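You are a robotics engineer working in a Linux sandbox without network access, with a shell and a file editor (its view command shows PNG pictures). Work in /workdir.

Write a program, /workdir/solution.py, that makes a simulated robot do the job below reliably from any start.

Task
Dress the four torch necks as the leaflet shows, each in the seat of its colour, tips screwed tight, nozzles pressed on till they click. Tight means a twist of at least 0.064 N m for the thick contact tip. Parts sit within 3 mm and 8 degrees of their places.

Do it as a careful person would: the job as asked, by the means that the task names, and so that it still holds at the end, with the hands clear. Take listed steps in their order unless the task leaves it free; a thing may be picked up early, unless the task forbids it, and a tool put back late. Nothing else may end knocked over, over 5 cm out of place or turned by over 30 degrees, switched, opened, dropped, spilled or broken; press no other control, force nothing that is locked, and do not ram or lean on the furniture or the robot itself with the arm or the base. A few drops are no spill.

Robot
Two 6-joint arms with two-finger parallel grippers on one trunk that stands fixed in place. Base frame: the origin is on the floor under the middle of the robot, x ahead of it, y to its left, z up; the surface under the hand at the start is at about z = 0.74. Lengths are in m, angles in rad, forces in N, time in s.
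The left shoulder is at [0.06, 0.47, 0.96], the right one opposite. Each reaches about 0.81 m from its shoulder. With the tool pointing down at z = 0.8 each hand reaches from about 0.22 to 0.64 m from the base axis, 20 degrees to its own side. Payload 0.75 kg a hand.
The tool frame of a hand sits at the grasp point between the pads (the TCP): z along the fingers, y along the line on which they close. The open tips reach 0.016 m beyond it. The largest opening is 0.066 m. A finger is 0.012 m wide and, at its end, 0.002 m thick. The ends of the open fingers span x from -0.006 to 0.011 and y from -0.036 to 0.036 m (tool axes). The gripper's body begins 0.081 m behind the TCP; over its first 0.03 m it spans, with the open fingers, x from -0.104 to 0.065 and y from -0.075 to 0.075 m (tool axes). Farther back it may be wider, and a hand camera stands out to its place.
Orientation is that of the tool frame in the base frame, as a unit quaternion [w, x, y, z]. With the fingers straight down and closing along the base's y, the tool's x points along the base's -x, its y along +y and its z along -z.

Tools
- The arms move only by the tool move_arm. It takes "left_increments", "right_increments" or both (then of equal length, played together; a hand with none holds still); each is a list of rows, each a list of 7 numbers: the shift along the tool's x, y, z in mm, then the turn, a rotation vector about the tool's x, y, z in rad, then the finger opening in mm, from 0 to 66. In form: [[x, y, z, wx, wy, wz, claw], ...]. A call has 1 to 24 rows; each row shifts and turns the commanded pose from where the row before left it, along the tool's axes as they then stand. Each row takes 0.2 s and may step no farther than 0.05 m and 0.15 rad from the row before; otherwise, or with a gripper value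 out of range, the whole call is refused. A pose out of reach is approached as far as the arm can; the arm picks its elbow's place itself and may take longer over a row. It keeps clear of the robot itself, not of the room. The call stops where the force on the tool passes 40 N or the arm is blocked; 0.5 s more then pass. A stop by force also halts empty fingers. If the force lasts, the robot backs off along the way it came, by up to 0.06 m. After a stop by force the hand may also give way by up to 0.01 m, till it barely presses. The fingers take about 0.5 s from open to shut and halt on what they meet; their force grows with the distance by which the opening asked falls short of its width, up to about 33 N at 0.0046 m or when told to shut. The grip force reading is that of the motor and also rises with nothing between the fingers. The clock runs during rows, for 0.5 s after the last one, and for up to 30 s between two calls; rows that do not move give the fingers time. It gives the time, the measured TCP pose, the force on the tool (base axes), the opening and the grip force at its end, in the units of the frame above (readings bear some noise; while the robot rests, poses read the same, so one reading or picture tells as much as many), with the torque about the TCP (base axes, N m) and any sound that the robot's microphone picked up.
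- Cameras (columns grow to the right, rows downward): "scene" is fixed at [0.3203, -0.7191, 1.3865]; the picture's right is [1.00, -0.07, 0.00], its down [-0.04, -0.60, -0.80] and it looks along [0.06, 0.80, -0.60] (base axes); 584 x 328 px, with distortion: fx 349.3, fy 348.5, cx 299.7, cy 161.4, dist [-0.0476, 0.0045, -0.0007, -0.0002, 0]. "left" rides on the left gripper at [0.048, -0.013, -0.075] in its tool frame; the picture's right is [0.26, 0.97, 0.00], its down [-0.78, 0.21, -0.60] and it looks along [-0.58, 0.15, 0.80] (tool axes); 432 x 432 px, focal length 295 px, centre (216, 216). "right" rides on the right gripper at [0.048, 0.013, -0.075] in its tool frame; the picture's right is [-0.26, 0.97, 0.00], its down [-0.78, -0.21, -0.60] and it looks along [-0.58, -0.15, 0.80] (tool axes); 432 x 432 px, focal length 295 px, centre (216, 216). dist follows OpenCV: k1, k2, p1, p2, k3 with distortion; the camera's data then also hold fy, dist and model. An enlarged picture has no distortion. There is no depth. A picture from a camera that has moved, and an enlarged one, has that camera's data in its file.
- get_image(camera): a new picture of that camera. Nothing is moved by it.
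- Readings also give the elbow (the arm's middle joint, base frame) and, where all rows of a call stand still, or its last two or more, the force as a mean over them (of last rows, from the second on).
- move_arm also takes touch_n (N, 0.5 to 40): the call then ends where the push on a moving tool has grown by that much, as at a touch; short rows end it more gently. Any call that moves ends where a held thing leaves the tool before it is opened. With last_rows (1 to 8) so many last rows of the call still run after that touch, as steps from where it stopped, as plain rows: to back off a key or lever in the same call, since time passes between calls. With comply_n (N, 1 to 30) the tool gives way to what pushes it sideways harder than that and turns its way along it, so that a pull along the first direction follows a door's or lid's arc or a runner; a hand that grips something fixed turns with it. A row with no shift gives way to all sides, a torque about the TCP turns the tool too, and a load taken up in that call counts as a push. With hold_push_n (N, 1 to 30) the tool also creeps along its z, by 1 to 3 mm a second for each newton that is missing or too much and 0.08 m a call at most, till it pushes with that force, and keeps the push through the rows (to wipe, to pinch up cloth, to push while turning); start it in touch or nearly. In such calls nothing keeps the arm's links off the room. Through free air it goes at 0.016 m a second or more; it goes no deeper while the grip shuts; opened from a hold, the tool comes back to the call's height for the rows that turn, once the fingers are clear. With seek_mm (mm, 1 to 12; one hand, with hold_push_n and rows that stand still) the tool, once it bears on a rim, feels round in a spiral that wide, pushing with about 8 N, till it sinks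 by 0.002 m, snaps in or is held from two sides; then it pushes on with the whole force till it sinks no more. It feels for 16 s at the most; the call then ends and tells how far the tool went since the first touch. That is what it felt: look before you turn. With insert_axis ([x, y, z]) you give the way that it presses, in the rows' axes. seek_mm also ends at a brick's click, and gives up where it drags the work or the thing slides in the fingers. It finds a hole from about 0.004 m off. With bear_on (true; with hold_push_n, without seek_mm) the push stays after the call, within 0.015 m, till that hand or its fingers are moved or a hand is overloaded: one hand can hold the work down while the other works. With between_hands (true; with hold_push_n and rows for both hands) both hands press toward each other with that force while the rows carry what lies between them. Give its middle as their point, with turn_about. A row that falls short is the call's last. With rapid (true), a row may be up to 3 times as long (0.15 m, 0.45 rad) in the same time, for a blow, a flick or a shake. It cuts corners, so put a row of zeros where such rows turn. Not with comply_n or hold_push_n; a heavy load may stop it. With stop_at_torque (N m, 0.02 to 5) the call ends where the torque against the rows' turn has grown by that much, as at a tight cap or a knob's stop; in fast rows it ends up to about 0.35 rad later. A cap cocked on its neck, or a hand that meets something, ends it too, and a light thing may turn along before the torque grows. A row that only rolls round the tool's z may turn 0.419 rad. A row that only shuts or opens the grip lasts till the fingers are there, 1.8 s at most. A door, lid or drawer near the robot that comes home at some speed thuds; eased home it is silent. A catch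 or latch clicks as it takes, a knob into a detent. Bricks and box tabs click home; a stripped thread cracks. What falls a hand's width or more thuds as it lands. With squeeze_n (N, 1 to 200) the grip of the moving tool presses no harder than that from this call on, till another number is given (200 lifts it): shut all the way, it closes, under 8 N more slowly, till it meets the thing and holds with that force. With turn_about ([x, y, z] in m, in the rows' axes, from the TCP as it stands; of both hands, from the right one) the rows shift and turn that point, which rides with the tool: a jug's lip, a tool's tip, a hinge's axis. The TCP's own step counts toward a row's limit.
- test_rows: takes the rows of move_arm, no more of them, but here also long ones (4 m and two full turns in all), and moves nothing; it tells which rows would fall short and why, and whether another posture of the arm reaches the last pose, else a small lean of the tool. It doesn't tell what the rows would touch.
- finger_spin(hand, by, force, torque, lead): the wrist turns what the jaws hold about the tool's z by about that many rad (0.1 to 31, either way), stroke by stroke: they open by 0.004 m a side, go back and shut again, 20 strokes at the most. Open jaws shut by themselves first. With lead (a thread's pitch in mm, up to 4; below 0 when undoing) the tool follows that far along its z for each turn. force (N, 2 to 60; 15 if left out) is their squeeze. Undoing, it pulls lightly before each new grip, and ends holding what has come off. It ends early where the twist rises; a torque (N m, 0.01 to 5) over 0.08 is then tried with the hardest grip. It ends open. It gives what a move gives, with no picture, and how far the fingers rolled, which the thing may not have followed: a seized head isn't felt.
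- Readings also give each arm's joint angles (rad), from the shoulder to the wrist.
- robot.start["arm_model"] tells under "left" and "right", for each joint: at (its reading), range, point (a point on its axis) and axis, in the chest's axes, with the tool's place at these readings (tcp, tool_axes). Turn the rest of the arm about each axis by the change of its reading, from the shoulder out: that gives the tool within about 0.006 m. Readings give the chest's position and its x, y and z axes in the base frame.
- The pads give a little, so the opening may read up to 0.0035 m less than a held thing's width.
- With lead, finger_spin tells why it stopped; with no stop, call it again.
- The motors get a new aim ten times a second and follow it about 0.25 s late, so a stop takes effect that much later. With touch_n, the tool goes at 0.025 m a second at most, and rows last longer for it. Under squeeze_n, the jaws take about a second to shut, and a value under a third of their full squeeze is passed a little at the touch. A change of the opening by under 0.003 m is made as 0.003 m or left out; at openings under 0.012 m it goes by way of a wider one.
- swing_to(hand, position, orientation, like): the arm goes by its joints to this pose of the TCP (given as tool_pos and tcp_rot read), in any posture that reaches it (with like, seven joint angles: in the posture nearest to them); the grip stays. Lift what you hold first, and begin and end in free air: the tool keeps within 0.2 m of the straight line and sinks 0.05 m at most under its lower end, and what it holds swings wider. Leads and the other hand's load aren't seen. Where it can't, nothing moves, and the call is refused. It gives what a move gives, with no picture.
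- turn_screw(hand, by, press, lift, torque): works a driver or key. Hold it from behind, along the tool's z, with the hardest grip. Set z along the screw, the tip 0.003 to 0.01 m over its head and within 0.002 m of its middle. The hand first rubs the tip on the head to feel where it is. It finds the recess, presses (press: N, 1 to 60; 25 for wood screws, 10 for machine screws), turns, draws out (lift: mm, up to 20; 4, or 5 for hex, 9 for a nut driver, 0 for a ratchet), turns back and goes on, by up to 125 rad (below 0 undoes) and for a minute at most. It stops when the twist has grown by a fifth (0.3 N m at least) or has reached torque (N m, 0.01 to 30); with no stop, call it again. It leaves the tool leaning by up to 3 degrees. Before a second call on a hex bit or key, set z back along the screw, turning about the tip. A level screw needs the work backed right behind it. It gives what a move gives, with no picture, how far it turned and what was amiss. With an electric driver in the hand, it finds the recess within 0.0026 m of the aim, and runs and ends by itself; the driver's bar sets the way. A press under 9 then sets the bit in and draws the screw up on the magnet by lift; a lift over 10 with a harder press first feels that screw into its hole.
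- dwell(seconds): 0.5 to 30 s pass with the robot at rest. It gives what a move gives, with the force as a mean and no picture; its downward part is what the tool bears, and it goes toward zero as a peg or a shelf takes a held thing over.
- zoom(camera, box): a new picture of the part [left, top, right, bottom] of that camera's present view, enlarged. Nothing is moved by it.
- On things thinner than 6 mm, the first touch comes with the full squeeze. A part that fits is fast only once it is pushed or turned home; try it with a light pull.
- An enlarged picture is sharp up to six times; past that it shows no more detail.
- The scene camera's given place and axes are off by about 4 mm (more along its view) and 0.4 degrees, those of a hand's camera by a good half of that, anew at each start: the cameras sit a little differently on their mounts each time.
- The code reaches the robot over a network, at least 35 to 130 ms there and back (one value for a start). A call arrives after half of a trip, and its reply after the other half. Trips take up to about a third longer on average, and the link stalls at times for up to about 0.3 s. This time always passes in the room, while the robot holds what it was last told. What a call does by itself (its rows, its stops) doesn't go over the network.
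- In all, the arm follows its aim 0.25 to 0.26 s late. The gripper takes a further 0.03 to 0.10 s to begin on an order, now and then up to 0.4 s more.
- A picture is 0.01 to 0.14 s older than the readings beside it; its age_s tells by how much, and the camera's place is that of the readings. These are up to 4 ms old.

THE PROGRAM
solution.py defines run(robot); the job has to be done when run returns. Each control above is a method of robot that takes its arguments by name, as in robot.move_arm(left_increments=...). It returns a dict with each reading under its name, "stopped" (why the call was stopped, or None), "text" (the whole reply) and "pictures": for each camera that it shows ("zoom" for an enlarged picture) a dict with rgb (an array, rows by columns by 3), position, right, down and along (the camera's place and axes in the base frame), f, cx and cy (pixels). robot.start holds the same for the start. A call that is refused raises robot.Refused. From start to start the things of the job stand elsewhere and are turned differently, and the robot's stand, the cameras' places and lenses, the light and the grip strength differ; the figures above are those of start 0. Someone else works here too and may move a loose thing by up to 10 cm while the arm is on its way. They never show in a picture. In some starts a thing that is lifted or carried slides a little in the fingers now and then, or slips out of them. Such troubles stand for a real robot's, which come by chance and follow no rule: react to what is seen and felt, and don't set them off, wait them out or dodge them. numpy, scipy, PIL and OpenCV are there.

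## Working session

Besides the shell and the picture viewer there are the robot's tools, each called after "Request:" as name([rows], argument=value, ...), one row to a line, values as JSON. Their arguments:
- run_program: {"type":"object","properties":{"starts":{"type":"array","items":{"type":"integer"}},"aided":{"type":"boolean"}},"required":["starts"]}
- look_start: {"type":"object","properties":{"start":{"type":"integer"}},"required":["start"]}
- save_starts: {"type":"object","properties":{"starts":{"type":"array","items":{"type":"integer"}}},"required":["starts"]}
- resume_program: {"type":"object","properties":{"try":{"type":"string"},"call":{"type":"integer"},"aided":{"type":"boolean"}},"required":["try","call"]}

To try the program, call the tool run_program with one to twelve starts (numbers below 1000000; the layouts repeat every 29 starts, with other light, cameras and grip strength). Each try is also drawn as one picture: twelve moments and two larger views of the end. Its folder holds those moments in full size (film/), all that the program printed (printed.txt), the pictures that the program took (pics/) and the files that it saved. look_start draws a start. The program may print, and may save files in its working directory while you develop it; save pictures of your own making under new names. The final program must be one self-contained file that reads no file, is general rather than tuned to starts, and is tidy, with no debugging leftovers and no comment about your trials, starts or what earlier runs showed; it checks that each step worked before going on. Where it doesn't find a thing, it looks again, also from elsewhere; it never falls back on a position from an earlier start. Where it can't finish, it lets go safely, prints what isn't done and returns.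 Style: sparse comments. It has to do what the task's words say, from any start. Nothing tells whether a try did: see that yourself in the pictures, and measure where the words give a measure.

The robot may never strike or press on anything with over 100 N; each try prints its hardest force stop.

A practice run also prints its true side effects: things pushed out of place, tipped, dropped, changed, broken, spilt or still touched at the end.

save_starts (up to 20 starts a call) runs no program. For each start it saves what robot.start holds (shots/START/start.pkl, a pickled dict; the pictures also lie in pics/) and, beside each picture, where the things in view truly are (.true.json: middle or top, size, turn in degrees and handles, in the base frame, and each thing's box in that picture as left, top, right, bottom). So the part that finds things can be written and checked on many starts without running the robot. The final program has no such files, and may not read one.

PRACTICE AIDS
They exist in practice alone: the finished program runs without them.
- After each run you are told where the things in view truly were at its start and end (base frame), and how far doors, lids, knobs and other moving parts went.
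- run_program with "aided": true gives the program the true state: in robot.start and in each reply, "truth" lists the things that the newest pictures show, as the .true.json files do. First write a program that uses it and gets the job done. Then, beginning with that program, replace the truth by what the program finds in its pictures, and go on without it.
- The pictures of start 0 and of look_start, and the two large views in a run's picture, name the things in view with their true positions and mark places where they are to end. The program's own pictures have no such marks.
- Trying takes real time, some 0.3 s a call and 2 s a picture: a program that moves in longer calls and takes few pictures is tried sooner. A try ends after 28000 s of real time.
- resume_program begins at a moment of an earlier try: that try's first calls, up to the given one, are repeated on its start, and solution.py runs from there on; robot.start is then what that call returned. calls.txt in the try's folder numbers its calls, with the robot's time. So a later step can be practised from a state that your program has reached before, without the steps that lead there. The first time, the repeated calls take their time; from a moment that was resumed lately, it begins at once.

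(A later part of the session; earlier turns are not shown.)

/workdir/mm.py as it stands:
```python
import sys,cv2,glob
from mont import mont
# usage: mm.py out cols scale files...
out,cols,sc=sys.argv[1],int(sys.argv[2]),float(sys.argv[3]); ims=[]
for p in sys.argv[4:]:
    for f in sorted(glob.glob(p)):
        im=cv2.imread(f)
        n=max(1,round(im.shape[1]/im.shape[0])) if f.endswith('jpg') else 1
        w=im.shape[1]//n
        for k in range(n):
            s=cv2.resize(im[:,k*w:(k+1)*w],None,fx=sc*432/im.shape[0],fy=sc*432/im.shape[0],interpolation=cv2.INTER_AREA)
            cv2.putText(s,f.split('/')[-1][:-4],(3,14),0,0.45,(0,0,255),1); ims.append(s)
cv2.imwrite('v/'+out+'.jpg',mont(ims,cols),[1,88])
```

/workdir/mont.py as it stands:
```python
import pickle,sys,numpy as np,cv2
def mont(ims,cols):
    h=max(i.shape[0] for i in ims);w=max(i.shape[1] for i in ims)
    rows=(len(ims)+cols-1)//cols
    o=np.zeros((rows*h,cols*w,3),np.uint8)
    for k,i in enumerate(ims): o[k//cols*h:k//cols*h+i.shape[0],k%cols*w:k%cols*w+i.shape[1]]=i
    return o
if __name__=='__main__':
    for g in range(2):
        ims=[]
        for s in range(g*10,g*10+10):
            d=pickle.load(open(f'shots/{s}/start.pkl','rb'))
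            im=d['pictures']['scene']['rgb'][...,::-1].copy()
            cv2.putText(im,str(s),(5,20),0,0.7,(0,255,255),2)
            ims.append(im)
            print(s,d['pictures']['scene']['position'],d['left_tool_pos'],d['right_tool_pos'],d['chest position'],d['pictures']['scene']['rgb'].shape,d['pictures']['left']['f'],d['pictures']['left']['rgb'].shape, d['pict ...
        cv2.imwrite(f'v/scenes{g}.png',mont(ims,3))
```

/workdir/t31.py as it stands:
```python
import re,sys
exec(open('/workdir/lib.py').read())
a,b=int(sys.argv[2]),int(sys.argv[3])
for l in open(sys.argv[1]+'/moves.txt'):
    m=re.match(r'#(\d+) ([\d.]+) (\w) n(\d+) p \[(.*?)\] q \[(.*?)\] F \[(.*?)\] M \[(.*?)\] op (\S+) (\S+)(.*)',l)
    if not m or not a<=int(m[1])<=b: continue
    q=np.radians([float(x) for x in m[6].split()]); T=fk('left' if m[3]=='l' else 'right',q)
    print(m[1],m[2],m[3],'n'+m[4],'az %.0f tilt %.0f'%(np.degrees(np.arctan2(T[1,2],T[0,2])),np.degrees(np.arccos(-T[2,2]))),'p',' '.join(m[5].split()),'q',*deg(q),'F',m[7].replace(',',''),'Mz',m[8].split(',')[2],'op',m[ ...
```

Request:
run_program(starts=[0,1,4,5,7,12,13,16])

```text
start 0: the program ran to its end; ended at 2968 s after 1921 calls; force stops 3, the hardest at 40 N; side effects: none; picture: runs/038_start0/film.png
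truly, at the start (base frame, m): white torch neck middle [0.5, 0.265, 0.811], turned -70.0 degrees; insulator ring middle [0.629, 0.141, 0.745], turned 88.0 degrees; gas diffuser middle [0.594, -0.113, 0.749], turned -132.0 degrees; blue torch neck middle [0.36, 0.265, 0.811], turned -125.0 degrees; insulator ring middle [0.316, -0.09, 0.745], turned -31.0 degrees; gas diffuser middle [0.351, 0.038, 0.749], turned -39.0 degrees; red torch neck middle [0.57, 0.265, 0.811], turned -30.0 degrees; insulator ring middle [0.355, -0.016, 0.745], turned -119.0 degrees; gas diffuser middle [0.455, 0.087, 0.749], turned -87.0 degrees; green torch neck middle [0.43, 0.265, 0.811], turned -90.0 degrees; insulator ring middle [0.408, 0.147, 0.745], turned -70.0 degrees; gas diffuser middle [0.643, -0.193, 0.749], turned 53.0 degrees; thick contact tip middle [0.647, -0.102, 0.746], turned -142.0 degrees; wide gas nozzle middle [0.537, -0.258, 0.754], turned -117.0 degrees; thick contact tip middle [0.291, -0.023, 0.746], turned -13.0 degrees; wide gas nozzle middle [0.338, -0.29, 0.754], turned 27.0 degrees
truly, at the end (base frame, m): white torch neck middle [0.525, 0.128, 0.819], turned -90.0 degrees; insulator ring middle [0.525, -0.016, 0.842], turned 81.0 degrees; blue torch neck middle [0.525, 0.056, 0.819], turned -91.0 degrees; insulator ring middle [0.525, 0.057, 0.842], turned -30.0 degrees; red torch neck middle [0.525, -0.016, 0.819], turned -92.0 degrees; insulator ring middle [0.525, -0.088, 0.842], turned -162.0 degrees; green torch neck middle [0.525, -0.088, 0.819], turned 89.0 degrees; insulator ring middle [0.525, 0.128, 0.842], turned -41.0 degrees; wide gas nozzle middle [0.525, -0.088, 0.88], turned -142.0 degrees; wide gas nozzle middle [0.525, 0.056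, 0.881], turned -153.0 degrees; thick contact tip middle [0.525, 0.128, 0.895], turned 132.0 degrees; wide gas nozzle middle [0.525, -0.016, 0.881], turned -160.0 degrees; thick contact tip middle [0.525, -0.088, 0.895], turned -138.0 degrees; wide gas nozzle middle [0.525, 0.128, 0.88], turned -176.0 degrees; yellow roll box middle [0.335, -0.44, 0.755], turned -82.0 degrees; blue tip box middle [0.33, -0.538, 0.752], turned -96.0 degrees
setback: the diffuser does not go onto the red seat
setback: the diffuser does not go onto the red seat
setback: the diffuser does not go onto the red seat
setback: the diffuser is not where it was seen
setback: a diffuser is missing
setback: the arm does not get there
setback: the arm does not get there
setback: stopped in row 1 (right hand): the force on the tool passed its limit at 40 N (the readings are from after the stop); the commanded pose is now the measured one
setback: stopped in row 1 (right hand): the force on the tool passed its limit at 40 N (the readings are from after the stop); the commanded pose is now the measured one
setback: stopped in row 1 (left hand): the force on the tool passed its limit at 40 N (the readings are from after the stop); the commanded pose is now the measured one
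setback: the arm does not get there
All four necks are dressed.
cpu 151 calls 1921

start 1: the program ran to its end; ended at 2599 s after 1600 calls; force stops 1, the hardest at 40 N; side effects: none; picture: runs/038_start1/film.png
truly, at the start (base frame, m): white torch neck middle [0.5, 0.215, 0.811], turned -70.0 degrees; insulator ring middle [0.597, 0.022, 0.745], turned -170.0 degrees; gas diffuser middle [0.44, -0.28, 0.749], turned -56.0 degrees; blue torch neck middle [0.36, 0.215, 0.811], turned -125.0 degrees; insulator ring middle [0.618, -0.08, 0.745], turned 0.0 degrees; gas diffuser middle [0.697, -0.266, 0.749], turned 134.0 degrees; red torch neck middle [0.57, 0.215, 0.811], turned -30.0 degrees; insulator ring middle [0.454, 0.078, 0.745], turned 2.0 degrees; gas diffuser middle [0.386, -0.167, 0.749], turned -89.0 degrees; green torch neck middle [0.43, 0.215, 0.811], turned -90.0 degrees; insulator ring middle [0.352, -0.271, 0.745], turned 18.0 degrees; gas diffuser middle [0.277, -0.351, 0.749], turned 30.0 degrees; thick contact tip middle [0.344, 0.281, 0.746], turned 11.0 degrees; wide gas nozzle middle [0.587, -0.143, 0.754], turned 109.0 degrees; wide gas nozzle middle [0.343, 0.094, 0.754], turned 117.0 degrees; thick contact tip middle [0.412, 0.285, 0.746], turned -163.0 degrees
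truly, at the end (base frame, m): white torch neck middle [0.525, 0.078, 0.819], turned -91.0 degrees; insulator ring middle [0.525, -0.066, 0.842], turned 141.0 degrees; blue torch neck middle [0.525, 0.006, 0.819], turned -91.0 degrees; insulator ring middle [0.525, -0.138, 0.842], turned -14.0 degrees; red torch neck middle [0.525, -0.066, 0.819], turned 89.0 degrees; insulator ring middle [0.525, 0.078, 0.842], turned -17.0 degrees; green torch neck middle [0.525, -0.138, 0.819], turned -91.0 degrees; insulator ring middle [0.525, 0.006, 0.842], turned 31.0 degrees; thick contact tip middle [0.525, 0.006, 0.895], turned 157.0 degrees; wide gas nozzle middle [0.525, -0.138, 0.881], turned -165.0 degrees; thick contact tip middle [0.525, -0.138, 0.895], turned -113.0 degrees; wide gas nozzle middle [0.525, 0.078, 0.88], turned 140.0 degrees; thick contact tip middle [0.525, 0.078, 0.895], turned 132.0 degrees; wide gas nozzle middle [0.526, -0.065, 0.881], turned -146.0 degrees; wide gas nozzle middle [0.525, 0.006, 0.88], turned -134.0 degrees; yellow roll box middle [0.335, -0.49, 0.755], turned -82.0 degrees
setback: the diffuser is not where it was seen
setback: stopped in row 1 (left hand): the force on the tool passed its limit at 40 N (the readings are from after the stop); the commanded pose is now the measured one
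All four necks are dressed.
cpu 101 calls 1600

start 4: the program ran to its end; ended at 2411 s after 1369 calls; force stops 1, the hardest at 40 N; side effects: none; picture: runs/038_start4/film.png
truly, at the start (base frame, m): white torch neck middle [0.45, 0.115, 0.811], turned -70.0 degrees; insulator ring middle [0.274, -0.132, 0.745], turned -140.0 degrees; gas diffuser middle [0.493, -0.439, 0.749], turned -16.0 degrees; blue torch neck middle [0.31, 0.115, 0.811], turned -125.0 degrees; insulator ring middle [0.3, 0.008, 0.745], turned 74.0 degrees; gas diffuser middle [0.431, -0.332, 0.749], turned 0.0 degrees; red torch neck middle [0.52, 0.115, 0.811], turned -30.0 degrees; insulator ring middle [0.537, 0.049, 0.745], turned 165.0 degrees; gas diffuser middle [0.261, -0.377, 0.749], turned 105.0 degrees; green torch neck middle [0.38, 0.115, 0.811], turned -90.0 degrees; insulator ring middle [0.385, -0.407, 0.745], turned 107.0 degrees; gas diffuser middle [0.654, -0.308, 0.749], turned 106.0 degrees; thick contact tip middle [0.525, -0.105, 0.746], turned -112.0 degrees; wide gas nozzle middle [0.565, -0.313, 0.754], turned -169.0 degrees; thick contact tip middle [0.485, -0.347, 0.746], turned 4.0 degrees; wide gas nozzle middle [0.533, -0.249, 0.754], turned -8.0 degrees
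truly, at the end (base frame, m): white torch neck middle [0.475, -0.022, 0.819], turned 89.0 degrees; insulator ring middle [0.476, -0.238, 0.842], turned -39.0 degrees; blue torch neck middle [0.475, -0.094, 0.819], turned -90.0 degrees; insulator ring middle [0.476, -0.166, 0.842], turned 22.0 degrees; gas diffuser middle [0.475, -0.166, 0.873], turned 87.0 degrees; red torch neck middle [0.475, -0.166, 0.819], turned -91.0 degrees; insulator ring middle [0.475, -0.022, 0.842], turned -168.0 degrees; green torch neck middle [0.475, -0.238, 0.819], turned -91.0 degrees; insulator ring middle [0.475, -0.094, 0.842], turned -117.0 degrees; thick contact tip middle [0.475, -0.094, 0.895], turned 32.0 degrees; wide gas nozzle middle [0.475, -0.094, 0.881], turned -155.0 degrees; thick contact tip middle [0.475, -0.166, 0.895], turned -147.0 degrees; wide gas nozzle middle [0.475, -0.022, 0.88], turned 122.0 degrees; thick contact tip middle [0.475, -0.238, 0.895], turned -153.0 degrees; wide gas nozzle middle [0.475, -0.166, 0.881], turned -152.0 degrees; thick contact tip middle [0.475, -0.022, 0.895], turned 160.0 degrees
setback: out of reach
setback: stopped in row 1 (right hand): the force on the tool passed its limit at 40 N (the readings are from after the stop); the commanded pose is now the measured one
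All four necks are dressed.
cpu 275 calls 1369

start 5: the program ran to its end; ended at 2408 s after 1479 calls; force stops 1, the hardest at 40 N; side effects: none; picture: runs/038_start5/film.png
truly, at the start (base frame, m): white torch neck middle [0.45, 0.365, 0.811], turned -70.0 degrees; insulator ring middle [0.247, 0.103, 0.745], turned 86.0 degrees; gas diffuser middle [0.415, 0.057, 0.749], turned 127.0 degrees; blue torch neck middle [0.31, 0.365, 0.811], turned -125.0 degrees; insulator ring middle [0.389, 0.289, 0.745], turned -117.0 degrees; gas diffuser middle [0.575, 0.151, 0.749], turned 164.0 degrees; red torch neck middle [0.52, 0.365, 0.811], turned -30.0 degrees; insulator ring middle [0.29, -0.02, 0.745], turned 61.0 degrees; gas diffuser middle [0.303, 0.209, 0.749], turned 60.0 degrees; green torch neck middle [0.38, 0.365, 0.811], turned -90.0 degrees; insulator ring middle [0.249, 0.257, 0.745], turned -115.0 degrees; gas diffuser middle [0.573, 0.193, 0.749], turned 98.0 degrees; thick contact tip middle [0.58, 0.328, 0.746], turned 62.0 degrees; wide gas nozzle middle [0.558, 0.02, 0.754], turned 23.0 degrees; thick contact tip middle [0.588, -0.098, 0.746], turned -82.0 degrees; wide gas nozzle middle [0.462, -0.073, 0.754], turned -26.0 degrees
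truly, at the end (base frame, m): white torch neck middle [0.475, 0.228, 0.819], turned -91.0 degrees; insulator ring middle [0.475, 0.085, 0.842], turned -98.0 degrees; blue torch neck middle [0.475, 0.156, 0.819], turned -91.0 degrees; red torch neck middle [0.475, 0.084, 0.819], turned -91.0 degrees; insulator ring middle [0.475, 0.156, 0.842], turned 89.0 degrees; green torch neck middle [0.475, 0.012, 0.819], turned 89.0 degrees; insulator ring middle [0.475, 0.012, 0.842], turned -49.0 degrees; wide gas nozzle middle [0.475, 0.156, 0.881], turned 120.0 degrees; thick contact tip middle [0.475, 0.084, 0.895], turned -137.0 degrees; wide gas nozzle middle [0.475, 0.012, 0.881], turned -123.0 degrees; thick contact tip middle [0.475, 0.012, 0.895], turned -129.0 degrees; wide gas nozzle middle [0.475, 0.084, 0.88], turned -155.0 degrees; wide gas nozzle middle [0.475, 0.228, 0.88], turned 37.0 degrees; blue tip box middle [0.28, -0.438, 0.752], turned -96.0 degrees; orange nozzle box middle [0.375, -0.425, 0.755], turned -86.0 degrees; yellow roll box middle [0.285, -0.34, 0.755], turned -82.0 degrees
setback: the ring is not where it was seen
setback: the ring is not where it was seen
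setback: the ring is not where it was seen
setback: the arm does not get there
setback: stopped in row 1 (right hand): the force on the tool passed its limit at 40 N (the readings are from after the stop); the commanded pose is now the measured one
All four necks are dressed.
cpu 121 calls 1479

start 7: the program ran to its end; ended at 2682 s after 1487 calls; force stops 1, the hardest at 40 N; side effects: none; picture: runs/038_start7/film.png
truly, at the start (base frame, m): white torch neck middle [0.5, 0.265, 0.811], turned -70.0 degrees; insulator ring middle [0.454, -0.097, 0.745], turned -118.0 degrees; gas diffuser middle [0.608, -0.012, 0.749], turned 127.0 degrees; blue torch neck middle [0.36, 0.265, 0.811], turned -125.0 degrees; insulator ring middle [0.357, -0.131, 0.745], turned -166.0 degrees; gas diffuser middle [0.3, -0.047, 0.749], turned -46.0 degrees; red torch neck middle [0.57, 0.265, 0.811], turned -30.0 degrees; insulator ring middle [0.349, 0.175, 0.745], turned -31.0 degrees; gas diffuser middle [0.616, -0.226, 0.749], turned 46.0 degrees; green torch neck middle [0.43, 0.265, 0.811], turned -90.0 degrees; insulator ring middle [0.297, -0.248, 0.745], turned 4.0 degrees; gas diffuser middle [0.599, -0.182, 0.749], turned 146.0 degrees; thick contact tip middle [0.634, 0.261, 0.746], turned -65.0 degrees; wide gas nozzle middle [0.589, -0.082, 0.754], turned -15.0 degrees; thick contact tip middle [0.483, 0.211, 0.746], turned 133.0 degrees; wide gas nozzle middle [0.737, -0.266, 0.754], turned 20.0 degrees
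truly, at the end (base frame, m): white torch neck middle [0.525, 0.128, 0.819], turned -90.0 degrees; insulator ring middle [0.525, -0.016, 0.842], turned -68.0 degrees; blue torch neck middle [0.525, 0.056, 0.819], turned 89.0 degrees; insulator ring middle [0.525, 0.056, 0.842], turned 180.0 degrees; red torch neck middle [0.525, -0.016, 0.819], turned -91.0 degrees; insulator ring middle [0.525, 0.128, 0.842], turned 25.0 degrees; green torch neck middle [0.525, -0.088, 0.819], turned 89.0 degrees; insulator ring middle [0.525, -0.088, 0.842], turned 121.0 degrees; wide gas nozzle middle [0.525, -0.016, 0.88], turned -60.0 degrees; wide gas nozzle middle [0.525, -0.088, 0.881], turned -152.0 degrees; thick contact tip middle [0.525, -0.088, 0.895], turned -146.0 degrees; wide gas nozzle middle [0.525, 0.057, 0.881], turned -115.0 degrees; thick contact tip middle [0.525, 0.128, 0.895], turned 158.0 degrees; wide gas nozzle middle [0.525, 0.128, 0.88], turned 175.0 degrees; yellow roll box middle [0.335, -0.44, 0.755], turned -82.0 degrees; blue hose plug middle [0.295, 0.491, 0.747], turned -180.0 degrees
setback: stopped in row 3 (right hand): the held thing left the tool; the commanded pose is now the measured one
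setback: the nozzle is not where it was seen
setback: stopped in row 1 (left hand): the force on the tool passed its limit at 40 N (the readings are from after the stop); the commanded pose is now the measured one
All four necks are dressed.
cpu 194 calls 1487

start 12: the program ran to its end; ended at 2068 s after 1210 calls; force stops 7, the hardest at 40 N; side effects: none; picture: runs/038_start12/film.png
truly, at the start (base frame, m): white torch neck middle [0.5, 0.265, 0.811], turned -70.0 degrees; insulator ring middle [0.331, 0.199, 0.745], turned -124.0 degrees; gas diffuser middle [0.584, -0.16, 0.749], turned -42.0 degrees; blue torch neck middle [0.36, 0.265, 0.811], turned -125.0 degrees; insulator ring middle [0.368, 0.061, 0.745], turned -148.0 degrees; gas diffuser middle [0.594, 0.084, 0.749], turned -30.0 degrees; red torch neck middle [0.57, 0.265, 0.811], turned -30.0 degrees; insulator ring middle [0.423, -0.146, 0.745], turned 71.0 degrees; gas diffuser middle [0.298, -0.02, 0.749], turned -70.0 degrees; green torch neck middle [0.43, 0.265, 0.811], turned -90.0 degrees; insulator ring middle [0.29, -0.142, 0.745], turned 150.0 degrees; gas diffuser middle [0.414, 0.157, 0.749], turned 55.0 degrees; thick contact tip middle [0.426, -0.289, 0.746], turned 147.0 degrees; wide gas nozzle middle [0.501, -0.24, 0.754], turned -55.0 degrees; thick contact tip middle [0.354, -0.177, 0.746], turned -71.0 degrees; wide gas nozzle middle [0.509, -0.196, 0.754], turned 132.0 degrees
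truly, at the end (base frame, m): white torch neck middle [0.525, 0.128, 0.819], turned -90.0 degrees; insulator ring middle [0.525, 0.056, 0.842], turned 114.0 degrees; gas diffuser middle [0.525, -0.016, 0.873], turned -45.0 degrees; blue torch neck middle [0.525, 0.056, 0.819], turned -90.0 degrees; insulator ring middle [0.525, 0.128, 0.842], turned -159.0 degrees; gas diffuser middle [0.525, -0.088, 0.873], turned 148.0 degrees; red torch neck middle [0.525, -0.016, 0.819], turned -90.0 degrees; insulator ring middle [0.525, -0.088, 0.842], turned -137.0 degrees; gas diffuser middle [0.525, 0.128, 0.873], turned -46.0 degrees; green torch neck middle [0.525, -0.088, 0.819], turned 89.0 degrees; insulator ring middle [0.525, -0.016, 0.842], turned 11.0 degrees; gas diffuser middle [0.525, 0.056, 0.873], turned -35.0 degrees; thick contact tip middle [0.525, -0.088, 0.895], turned -161.0 degrees; wide gas nozzle middle [0.501, -0.24, 0.754], turned -55.0 degrees; thick contact tip middle [0.354, -0.177, 0.746], turned -71.0 degrees; wide gas nozzle middle [0.509, -0.196, 0.754], turned 132.0 degrees
setback: the ring is not where it was seen
setback: stopped in row 1 (right hand): the force on the tool passed its limit at 40 N (the readings are from after the stop); the commanded pose is now the measured one
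setback: stopped in row 1 (right hand): the force on the tool passed its limit at 40 N (the readings are from after the stop); the commanded pose is now the measured one
setback: stopped in row 1 (right hand): the force on the tool passed its limit at 40 N (the readings are from after the stop); the commanded pose is now the measured one
setback: the tip on the green seat is hard to see
setback: stopped in row 1 (right hand): the force on the tool passed its limit at 40 N (the readings are from after the stop); the commanded pose is now the measured one
setback: stopped in row 1 (right hand): the force on the tool passed its limit at 40 N (the readings are from after the stop); the commanded pose is now the measured one
setback: stopped in row 1 (right hand): the force on the tool passed its limit at 40 N (the readings are from after the stop); the commanded pose is now the measured one
setback: stopped in row 1 (right hand): the force on the tool passed its limit at 40 N (the readings are from after the stop); the commanded pose is now the measured one
giving up: stopped in row 1 (right hand): the force on the tool passed its limit at 40 N (the readings are from after the stop); the commanded pose is now the measured one
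Not done: the tip on the white seat, the tip on the blue seat, the tip on the red seat, the tip on the green seat, the nozzle on the white seat, the nozzle on the blue seat, the nozzle on the red seat, the nozzle on the green seat
cpu 118 calls 1210

start 13: the program ran to its end; ended at 2700 s after 1636 calls; force stops 0; side effects: none; picture: runs/038_start13/film.png
truly, at the start (base frame, m): white torch neck middle [0.5, 0.265, 0.811], turned -70.0 degrees; insulator ring middle [0.366, 0.383, 0.745], turned 33.0 degrees; gas diffuser middle [0.611, 0.003, 0.749], turned -115.0 degrees; blue torch neck middle [0.36, 0.265, 0.811], turned -125.0 degrees; insulator ring middle [0.41, 0.19, 0.745], turned -10.0 degrees; gas diffuser middle [0.296, 0.074, 0.749], turned -64.0 degrees; red torch neck middle [0.57, 0.265, 0.811], turned -30.0 degrees; insulator ring middle [0.62, 0.082, 0.745], turned -18.0 degrees; gas diffuser middle [0.534, -0.216, 0.749], turned -92.0 degrees; green torch neck middle [0.43, 0.265, 0.811], turned -90.0 degrees; insulator ring middle [0.352, -0.037, 0.745], turned -80.0 degrees; gas diffuser middle [0.605, -0.232, 0.749], turned 86.0 degrees; thick contact tip middle [0.3, -0.01, 0.746], turned -63.0 degrees; wide gas nozzle middle [0.442, -0.134, 0.754], turned 165.0 degrees; thick contact tip middle [0.361, -0.155, 0.746], turned 164.0 degrees; wide gas nozzle middle [0.462, 0.0, 0.754], turned -170.0 degrees
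truly, at the end (base frame, m): white torch neck middle [0.525, 0.128, 0.819], turned -90.0 degrees; insulator ring middle [0.525, -0.016, 0.842], turned -5.0 degrees; blue torch neck middle [0.525, 0.056, 0.819], turned -92.0 degrees; insulator ring middle [0.525, 0.056, 0.842], turned -121.0 degrees; red torch neck middle [0.525, -0.016, 0.819], turned -90.0 degrees; insulator ring middle [0.525, 0.128, 0.842], turned -1.0 degrees; green torch neck middle [0.525, -0.088, 0.819], turned 90.0 degrees; insulator ring middle [0.525, -0.088, 0.842], turned -101.0 degrees; wide gas nozzle middle [0.525, -0.088, 0.88], turned -139.0 degrees; thick contact tip middle [0.525, -0.088, 0.895], turned -136.0 degrees; wide gas nozzle middle [0.525, 0.128, 0.88], turned 159.0 degrees; thick contact tip middle [0.525, 0.128, 0.895], turned 153.0 degrees; wide gas nozzle middle [0.526, -0.016, 0.881], turned -175.0 degrees; wide gas nozzle middle [0.526, 0.057, 0.881], turned -145.0 degrees; yellow roll box middle [0.335, -0.44, 0.755], turned -82.0 degrees; blue hose plug middle [0.295, 0.49, 0.747], turned -180.0 degrees
setback: the tip is not where it was seen
setback: the nozzle has moved
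All four necks are dressed.
cpu 172 calls 1636

start 16: the program ran to its end; ended at 2836 s after 1767 calls; force stops 3, the hardest at 40 N; side effects: none; picture: runs/038_start16/film.png
truly, at the start (base frame, m): white torch neck middle [0.45, 0.315, 0.811], turned -70.0 degrees; insulator ring middle [0.374, 0.202, 0.745], turned -112.0 degrees; gas diffuser middle [0.388, -0.22, 0.749], turned 86.0 degrees; blue torch neck middle [0.31, 0.315, 0.811], turned -125.0 degrees; insulator ring middle [0.285, -0.111, 0.745], turned -120.0 degrees; gas diffuser middle [0.309, 0.181, 0.749], turned 6.0 degrees; red torch neck middle [0.52, 0.315, 0.811], turned -30.0 degrees; insulator ring middle [0.549, 0.249, 0.745], turned 159.0 degrees; gas diffuser middle [0.478, -0.199, 0.749], turned -91.0 degrees; green torch neck middle [0.38, 0.315, 0.811], turned -90.0 degrees; insulator ring middle [0.389, 0.257, 0.745], turned 167.0 degrees; gas diffuser middle [0.282, 0.019, 0.749], turned -31.0 degrees; thick contact tip middle [0.294, 0.126, 0.746], turned -123.0 degrees; wide gas nozzle middle [0.528, -0.005, 0.754], turned 79.0 degrees; thick contact tip middle [0.553, -0.147, 0.746], turned -148.0 degrees; wide gas nozzle middle [0.357, -0.171, 0.754], turned 174.0 degrees
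truly, at the end (base frame, m): white torch neck middle [0.475, 0.178, 0.819], turned -90.0 degrees; insulator ring middle [0.475, 0.178, 0.842], turned 31.0 degrees; blue torch neck middle [0.475, 0.106, 0.819], turned -90.0 degrees; insulator ring middle [0.475, -0.038, 0.842], turned 180.0 degrees; red torch neck middle [0.475, 0.034, 0.819], turned 89.0 degrees; insulator ring middle [0.475, 0.107, 0.842], turned 152.0 degrees; green torch neck middle [0.475, -0.038, 0.819], turned 89.0 degrees; insulator ring middle [0.475, 0.034, 0.842], turned 25.0 degrees; wide gas nozzle middle [0.476, 0.106, 0.881], turned 72.0 degrees; wide gas nozzle middle [0.475, 0.034, 0.881], turned -153.0 degrees; thick contact tip middle [0.475, -0.038, 0.895], turned -145.0 degrees; wide gas nozzle middle [0.475, 0.178, 0.881], turned 127.0 degrees; wide gas nozzle middle [0.476, -0.038, 0.881], turned -117.0 degrees; blue tip box middle [0.28, -0.488, 0.752], turned -96.0 degrees; yellow roll box middle [0.285, -0.39, 0.755], turned -82.0 degrees; orange nozzle box middle [0.375, -0.475, 0.755], turned -86.0 degrees
setback: the tip does not go onto the white seat
setback: stopped in row 1 (left hand): the force on the tool passed its limit at 40 N (the readings are from after the stop); the commanded pose is now the measured one
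setback: stopped in row 11 (left hand): the force on the tool passed its limit at 40 N (the readings are from after the stop); the commanded pose is now the measured one
setback: stopped in row 4 (right hand): the held thing left the tool; the commanded pose is now the measured one
setback: the nozzle is not where it was seen
setback: stopped in row 3 (right hand): the held thing left the tool; the commanded pose is now the measured one
setback: stopped in row 1 (left hand): the force on the tool passed its limit at 40 N (the readings are from after the stop); the commanded pose is now the measured one
All four necks are dressed.
cpu 227 calls 1767
```

```bash
cd /workdir; for d in runs/038_*; do echo "== $d"; grep -E 'SETBACK|UNSEEN|DRAG|PRESS|seek|missed' $d/notes.txt | sed 's/the force on the tool passed its limit at 40 N (the readings are from after the stop); the commanded pose is now the measured one/F40/; s/; the commanded pose is now the measured one//' | cut -c1-140; done
```

```text
== runs/038_start0
#158 268   seek [  0.6  -0.7 -18.3] F [1.6, -0.7, 1.2]
#221 343   seek [ -0.8   0.8 -18.5] F [-5.4, 5.6, 4.1]
#658 794 !! SETBACK the diffuser does not go onto the red seat < put next_part persist work run
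#722 853 !! SETBACK the diffuser does not go onto the red seat < put next_part persist work run
#791 916 !! SETBACK the diffuser does not go onto the red seat < put next_part persist work run
#803 931 !! SETBACK the diffuser is not where it was seen < lose refit set_down next_part persist
#827 982   UNSEEN diffuser 0.16/188 proud 0.0 home False
#860 1037   UNSEEN diffuser 0.21/270 proud 0.0 home False
#860 1037 !! SETBACK a diffuser is missing < fetch next_part persist work run
#882 1080   UNSEEN diffuser 0.30/274 proud 0.0 home False
#948 1183 !! SETBACK the arm does not get there < travel reach_for take fetch next_part
#948 1183   travel missed [ 73  37 101 109 -22  95] [ 70  35 101 104 -22  92]
#952 1186 !! SETBACK the arm does not get there < travel reach_for take fetch next_part
#952 1186   travel missed [ 73  37 101 109 -22  95] [ 70  35 101 104 -22  92]
#1172 1553 !! SETBACK stopped in row 1 (right hand): F40 < send grip stroke screw next_part
#1525 2315 !! SETBACK stopped in row 1 (right hand): F40 < send grip stroke screw next_part
#1714 2692 !! SETBACK stopped in row 1 (left hand): F40 < send grip stroke screw next_part
#1862 2890 !! SETBACK the arm does not get there < travel reach_for take fetch next_part
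#1862 2890   travel missed [ 41  11 154  32 -22 155] [ 41   6 154  30 -22 156]
== runs/038_start1
#288 443   seek [  0.4   0.5 -17.8] F [-6.0, -0.6, 9.0]
#345 516   seek [  2.   -2.6 -18.4] F [-0.5, -1.6, 2.9]
#701 904 !! SETBACK the diffuser is not where it was seen < lose refit reach_for take fetch
#955 1341 !! SETBACK stopped in row 1 (left hand): F40 < send grip stroke screw next_part
== runs/038_start12
#282 460   seek [  2.   -1.9 -17.8] F [4.7, -5.7, 7.1]
#317 518   seek [  2.  -0. -18.] F [-2.6, 2.5, 9.6]
#451 667 !! SETBACK the ring is not where it was seen < lose take fetch next_part persist
#847 1258 !! SETBACK stopped in row 1 (right hand): F40 < send grip stroke screw next_part
#888 1350 !! SETBACK stopped in row 1 (right hand): F40 < send grip stroke screw next_part
#944 1475 !! SETBACK stopped in row 1 (right hand): F40 < send grip stroke screw next_part
#976 1551   UNSEEN tip 0.46/130 proud 1.03 home False
#980 1556 !! SETBACK the tip on the green seat is hard to see < screw next_part persist work run
#1000 1596 !! SETBACK stopped in row 1 (right hand): F40 < send grip stroke screw next_part
#1094 1808 !! SETBACK stopped in row 1 (right hand): F40 < send grip stroke screw next_part
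#1149 1932 !! SETBACK stopped in row 1 (right hand): F40 < send grip stroke screw next_part
#1206 2059 !! SETBACK stopped in row 1 (right hand): F40 < send grip stroke screw next_part
#1206 2059 !! SETBACK stopped in row 1 (right hand): F40 < persist work run run <module>
== runs/038_start13
#102 170 DRAG nozzle [-51. -86. 754.] right cost 2.8 tilt 34 az 75 op 0 skew 0.0 q [ 33  43  87  45  35 -77] from [ -45. -115.  770.] to [ -
#211 399   seek [ -0.3  -0.7 -17.2] F [11.1, -4.2, 5.5]
#216 402   UNSEEN white neck 0.22/795 proud 0.0 home False
#282 484   seek [ -1.1   0.6 -17.7] F [-1.2, 1.1, 0.8]
#316 537   seek [  3.8  -1.6 -21.8] F [-10.7, 1.3, 6.1]
#1105 1874 !! SETBACK the tip is not where it was seen < lose take relocate fetch next_part
#1456 2444 !! SETBACK the nozzle has moved < reach_for take relocate fetch next_part
#1456 2444 DRAG nozzle [-46. -80. 754.] right cost 3.2 tilt 34 az 60 op 0 skew 0.0 q [37 40 93 41 23 90] from [ -47. -110.  770.] to [ -74. 
== runs/038_start16
#71 110 DRAG nozzle [ 51. -75. 754.] left cost 4.0 tilt 34 az -75 op 0 skew 0.0 q [-38  54  66 -34  35 -89] from [ 51. -45. 770.] to [ 93. -
#187 341   seek [ -1.1   1.8 -17.3] F [0.2, 1.4, 1.9]
#808 1137 !! SETBACK the tip does not go onto the white seat < put next_part persist work run
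#1109 1765 !! SETBACK stopped in row 1 (left hand): F40 < send grip stroke screw next_part
#1149 1841 !! SETBACK stopped in row 11 (left hand): F40 < send follow sweep stroke screw
#1391 2289 !! SETBACK stopped in row 4 (right hand): the held thing left the tool < send follow glide take fetch
#1395 2293 !! SETBACK the nozzle is not where it was seen < lose refit reach_for take fetch
#1411 2316   UNSEEN nozzle 0.24/169 proud 0.0 home False
#1414 2320   UNSEEN nozzle 0.21/325 proud 0.0 home False
#1418 2329   UNSEEN nozzle 0.25/400 proud 0.0 home False
#1452 2374   UNSEEN nozzle 0.15/197 proud 0.0 home False
#1455 2377   UNSEEN nozzle 0.10/258 proud 0.0 home False
#1459 2386   UNSEEN nozzle 0.25/384 proud 0.0 home False
#1505 2446 !! SETBACK stopped in row 3 (right hand): the held thing left the tool < send follow glide put next_part
#1524 2478   UNSEEN nozzle 0.29/363 proud 0.0 home False
#1527 2481   UNSEEN nozzle 0.28/288 proud 0.0 home False
#1569 2536 !! SETBACK stopped in row 1 (left hand): F40 < send grip take fetch next_part
#1606 2578 DRAG nozzle [ 270. -320.  754.] right cost 4.9 tilt 63 az 0 op 0 skew 0.0 q [ 21  65  57  78 -14 -66] from [ 281. -351.  773.] to
#1640 2648   UNSEEN nozzle 0.17/323 proud 0.0 home False
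#1671 2686 DRAG nozzle [ 246. -318.  754.] right cost 3.8 tilt 47 az 15 op 0 skew 0.0 q [ 20  63  51 -10  23  43] from [ 261. -317.  772.] t
== runs/038_start4
#126 253 DRAG tip [ 50.  25. 746.] right cost 2.9 tilt 26 az 90 op 0 skew 0.0 q [30 56 59 31 54 20] from [ 55.  40. 752.] to [ 95.  24. 744.
#299 556 !! SETBACK out of reach < follow glide put next_neck persist
#317 589   seek [  1.4  -0.8 -18.7] F [-1.7, 4.5, 12.5]
#863 1470 !! SETBACK stopped in row 1 (right hand): F40 < send grip stroke screw next_part
== runs/038_start5
#362 511 !! SETBACK the ring is not where it was seen < lose take fetch next_part persist
#420 589 !! SETBACK the ring is not where it was seen < lose take fetch next_part persist
#438 623   UNSEEN diffuser 0.32/260 proud 0.0 home False
#441 624   UNSEEN diffuser 0.27/250 proud 0.0 home False
#473 674 !! SETBACK the ring is not where it was seen < lose refit reach_for take fetch
#536 758 !! SETBACK the arm does not get there < travel reach_for take fetch next_part
#536 758   travel missed [-58  24 146  20 -39  -8] [-58  16 147  18 -40  -6]
#943 1469 !! SETBACK stopped in row 1 (right hand): F40 < send grip stroke screw next_part
== runs/038_start7
#137 269 !! SETBACK stopped in row 3 (right hand): the held thing left the tool < send follow glide take relocate
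#160 327 !! SETBACK the nozzle is not where it was seen < lose refit reach_for take relocate
#179 358 DRAG nozzle [  53. -109.  754.] right cost 3.5 tilt 26 az 45 op 0 skew 0.0 q [36 53 62  6 38 15] from [  49. -109.  769.] to [  92.
#323 598   seek [  3.   -3.7 -15. ] F [-5.6, 6.8, 3.9]
#399 709   seek [  1.   -2.5 -19.6] F [-4.4, 3.9, 9.2]
#1059 1866 !! SETBACK stopped in row 1 (left hand): F40 < send grip stroke screw next_part
```

```bash
cd /workdir && grep -n "SCREW\|confirm\|SETBACK\|UNSEEN" runs/038_start12/notes.txt | awk -F'#' '{split($2,a," "); if (a[1]>790) print}' | cut -d: -f2- | cut -c1-90 | head -60; python t31.py runs/038_start12 822 852
```

```text
#818 1189   confirm tip 0.73/142 proud 2.19 home False
#847 1258 !! SETBACK stopped in row 1 (right hand): the force on the tool passed its limit
#849 1261 SCREW the green seat
#852 1262   confirm tip 0.82/156 proud 1.21 home False
#886 1347   confirm tip 0.77/136 proud 1.59 home False
#888 1350 !! SETBACK stopped in row 1 (right hand): the force on the tool passed its limit
#890 1352 SCREW the green seat
#893 1353   confirm tip 0.84/152 proud 1.0 home False
#929 1440   confirm tip 0.89/138 proud 2.2 home False
#944 1475 !! SETBACK stopped in row 1 (right hand): the force on the tool passed its limit
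#946 1477 SCREW the green seat
#949 1479   confirm tip 0.75/134 proud 1.03 home False
#976 1551   UNSEEN tip 0.46/130 proud 1.03 home False
#980 1556   confirm tip 0.80/147 proud 0.09 home False
#980 1556 !! SETBACK the tip on the green seat is hard to see < screw next_part persist wo
#980 1556 SCREW the green seat
#983 1558   confirm tip 0.82/138 proud 1.03 home False
#1000 1596 !! SETBACK stopped in row 1 (right hand): the force on the tool passed its limi
#1002 1599 SCREW the green seat
#1005 1600   confirm tip 0.86/152 proud 0.08 home False
#1037 1672   confirm tip 0.81/138 proud 2.02 home False
#1071 1755   confirm tip 0.83/132 proud 1.72 home False
#1094 1808 !! SETBACK stopped in row 1 (right hand): the force on the tool passed its limi
#1096 1810 SCREW the green seat
#1099 1812   confirm tip 0.86/156 proud 1.38 home False
#1133 1896   confirm tip 0.81/136 proud 1.67 home False
#1149 1932 !! SETBACK stopped in row 1 (right hand): the force on the tool passed its limi
#1151 1935 SCREW the green seat
#1154 1936   confirm tip 0.81/138 proud 0.98 home False
#1188 2020   confirm tip 0.81/140 proud 2.07 home False
#1206 2059 !! SETBACK stopped in row 1 (right hand): the force on the tool passed its limi
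#1206 2059 !! SETBACK stopped in row 1 (right hand): the force on the tool passed its limi
822 1198.4 r n2 az -28 tilt 81 p -5. -105.3 900.7 q 59 61 52 97 -84 -70 F -4.7 -9.6 2.4 Mz  0.11 op 0.0259 0.0  : 200 
823 1203.8 r n24 az 85 tilt 78 p 0.5 -116.6 903.7 q 23 45 84 -82 -61 48 F -6.9 -2.0 2.0 Mz  -0.06 op 0.0259 0.1   
824 1205.2 r n4 az 105 tilt 77 p 3. -115.7 903. q 21 58 58 -99 -80 62 F -9.6 -3.3 1.6 Mz  -0.09 op 0.0259 0.0   
825 1206.2 r n2 az 106 tilt 78 p 2.2 -115.8 902.4 q 21 58 58 -99 -80 62 F 4.7 1.4 -2.0 Mz  -0.07 op 0.0259 0.1   
826 1207.4 r n2 az 106 tilt 78 p 1. -114.1 902.1 q 21 58 58 -99 -80 62 F 9.7 4.3 -0.2 Mz  0.07 op 0.009 32.3  : 200 
827 1212.7 r n24 az -7 tilt 80 p -6.6 -108.8 901.6 q 57 47 81 82 -64 -56 F -0.3 -6.1 0.8 Mz  0.2 op 0.0076 33.0   
828 1214.1 r n4 az -28 tilt 81 p -5.3 -105.3 901.6 q 59 60 53 98 -84 -70 F -3.7 -9.9 0.9 Mz  0.24 op 0.0076 32.9   
829 1215.3 r n2 az -28 tilt 81 p -6.5 -104.9 900.2 q 59 61 52 98 -84 -71 F -4.8 -9.7 2.3 Mz  0.07 op 0.0266 0.1  : 200 
830 1220.8 r n24 az 86 tilt 78 p -3.6 -115.5 903.5 q 23 45 84 -82 -61 48 F -6.1 -3.3 2.4 Mz  -0.07 op 0.0266 0.0   
831 1222.2 r n4 az 106 tilt 78 p 0.5 -115.1 903.2 q 21 58 59 -99 -80 62 F -9.9 -4.3 2.3 Mz  -0.11 op 0.0266 0.0   
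832 1223.2 r n2 az 106 tilt 78 p 2. -114.8 902. q 21 58 58 -99 -80 62 F -6.7 -2.5 2.2 Mz  0.08 op 0.0266 0.0   
833 1224.4 r n2 az 106 tilt 78 p 2.2 -114.8 901.9 q 21 58 58 -99 -80 62 F -3.3 -0.2 2.7 Mz  0.02 op 0.0086 33.1  : 200 
834 1229.8 r n24 az -7 tilt 81 p -6.4 -108.2 901.2 q 57 47 80 82 -64 -56 F -1.8 -6.1 1.7 Mz  0.19 op 0.0076 33.1   
835 1231.2 r n4 az -28 tilt 81 p -4.4 -105.7 900.9 q 59 61 52 97 -84 -71 F -3.9 -9.4 2.8 Mz  0.19 op 0.0072 33.1   
836 1232.3 r n2 az -28 tilt 81 p -6.3 -103.9 900. q 59 61 52 97 -84 -71 F -0.3 -1.4 1.2 Mz  0.04 op 0.0263 0.0  : 200 
837 1237.7 r n24 az 86 tilt 77 p -0.9 -116.2 902.5 q 23 45 84 -82 -61 48 F -6.6 -1.9 2.2 Mz  -0.08 op 0.0263 0.1   
838 1239.1 r n4 az 106 tilt 77 p 1.6 -114.9 903.2 q 21 58 58 -99 -80 63 F -9.5 -2.4 2.2 Mz  -0.06 op 0.0263 0.0   
839 1240.1 r n2 az 106 tilt 77 p 1.5 -114.8 900. q 21 58 58 -99 -80 63 F -3.7 -2.0 2.1 Mz  -0.05 op 0.0263 0.0   
840 1241.0 r n2 az 106 tilt 77 p 1.2 -114.9 900.8 q 21 58 58 -99 -80 63 F 9.7 4.8 -3.6 Mz  0.07 op 0.0263 0.1   
841 1242.2 r n2 az 105 tilt 77 p 0.8 -115.3 900.6 q 21 58 59 -99 -79 62 F 7.3 3.5 0.1 Mz  0.05 op 0.009 33.0  : 200 
842 1247.6 r n24 az -7 tilt 80 p -6.4 -108.4 899.9 q 57 47 81 82 -64 -56 F -0.3 -5.2 1.6 Mz  0.15 op 0.0076 32.9   
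843 1249.2 r n4 az -28 tilt 81 p -4.3 -105.9 899.4 q 59 61 53 97 -84 -70 F -3.8 -8.6 1.3 Mz  0.25 op 0.0076 32.1   
844 1250.4 r n2 az -28 tilt 81 p -5.7 -105.3 899.7 q 59 61 52 97 -84 -70 F -3.8 -6.4 2.2 Mz  0.05 op 0.0266 0.0  : 200 
845 1255.8 r n24 az 85 tilt 78 p -1.7 -115.8 902.5 q 23 45 84 -81 -61 47 F -7.0 -1.8 0.8 Mz  -0.1 op 0.0266 0.1   
846 1257.2 r n4 az 106 tilt 78 p 1.1 -114.8 902.2 q 21 58 59 -99 -80 62 F -10.1 -3.9 2.5 Mz  -0.09 op 0.0266 0.0   
847 1258.0 r n2 az 106 tilt 78 p -1. -113.1 902. q 21 58 58 -99 -80 62 F 4.0 1.2 0.7 Mz  0.08 op 0.0086 33.2  : 200 stopped in row 1 (right hand): the force on the tool 
848 1259.5 r n2 az 106 tilt 78 p -1. -113.2 901.7 q 21 58 58 -99 -80 62 F -3.9 -0.8 0.8 Mz  -0.08 op 0.0216 0.1  : 200 
849 1261.0 r n4 az 106 tilt 77 p 11.6 -159. 911.1 q 16 56 60 -101 -84 62 F 7.7 2.8 -3.5 Mz  -0.11 op 0.0216 0.0   
850 1262.2 r n2 az 106 tilt 77 p 12.1 -153.6 913.2 q 17 56 59 -101 -84 62 F -9.1 -3.8 1.5 Mz  0.09 op 0.0256 0.0   
```

```bash
cd /workdir && awk -F'[# ]' '$2>=780 && $2<=1040' runs/038_start12/notes.txt | cut -c1-110 | grep -v SETBACK; python mm.py a 2 0.75 runs/038_start12/f0929_confirm.jpg runs/038_start12/f0929_locate.jpg runs/038_start12/f1005_confirm.jpg runs/038_start12/f1005_locate.jpg
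```

```text
#783 1106   locate target 0.54/235 [-0.6  0.1 -0.1]
#783 1106   confirm tip 0.84/168 proud 4.33 home False
#818 1189   locate target 0.56/279 [-0.5  0.4 -0.2]
#818 1189   confirm tip 0.73/142 proud 2.19 home False
#847 1258 RECOVER
#849 1261 SCREW the green seat
#852 1262   locate target 0.47/256 [-0.6 -0.5  0.1]
#852 1262   confirm tip 0.82/156 proud 1.21 home False
#886 1347   locate target 0.54/278 [-0.4  0.1 -0. ]
#886 1347   confirm tip 0.77/136 proud 1.59 home False
#888 1350 RECOVER
#890 1352 SCREW the green seat
#893 1353   locate target 0.47/267 [-0.2 -1.  -0.1]
#893 1353   confirm tip 0.84/152 proud 1.0 home False
#929 1440   locate target 0.59/282 [-0.6  1.1 -0.2]
#929 1440   confirm tip 0.89/138 proud 2.2 home False
#944 1475 RECOVER
#946 1477 SCREW the green seat
#949 1479   locate target 0.48/248 [-0.6 -0.4 -0.1]
#949 1479   confirm tip 0.75/134 proud 1.03 home False
#976 1551   locate target 0.87/243 [-0.7  0.8  1.6]
#976 1551   UNSEEN tip 0.46/130 proud 1.03 home False
#980 1556   locate target 0.78/423 [-0.2 -0.3  1.2]
#980 1556   confirm tip 0.80/147 proud 0.09 home False
#980 1556 RECOVER
#980 1556 SCREW the green seat
#983 1558   locate target 0.47/285 [-0.5  0.2 -0.2]
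#983 1558   confirm tip 0.82/138 proud 1.03 home False
#1000 1596 RECOVER
#1002 1599 SCREW the green seat
#1005 1600   locate target 0.76/252 [-0.5  0.4  1. ]
#1005 1600   confirm tip 0.86/152 proud 0.08 home False
#1037 1672   locate target 0.58/283 [-0.8  0.6 -0.2]
#1037 1672   confirm tip 0.81/138 proud 2.02 home False
```

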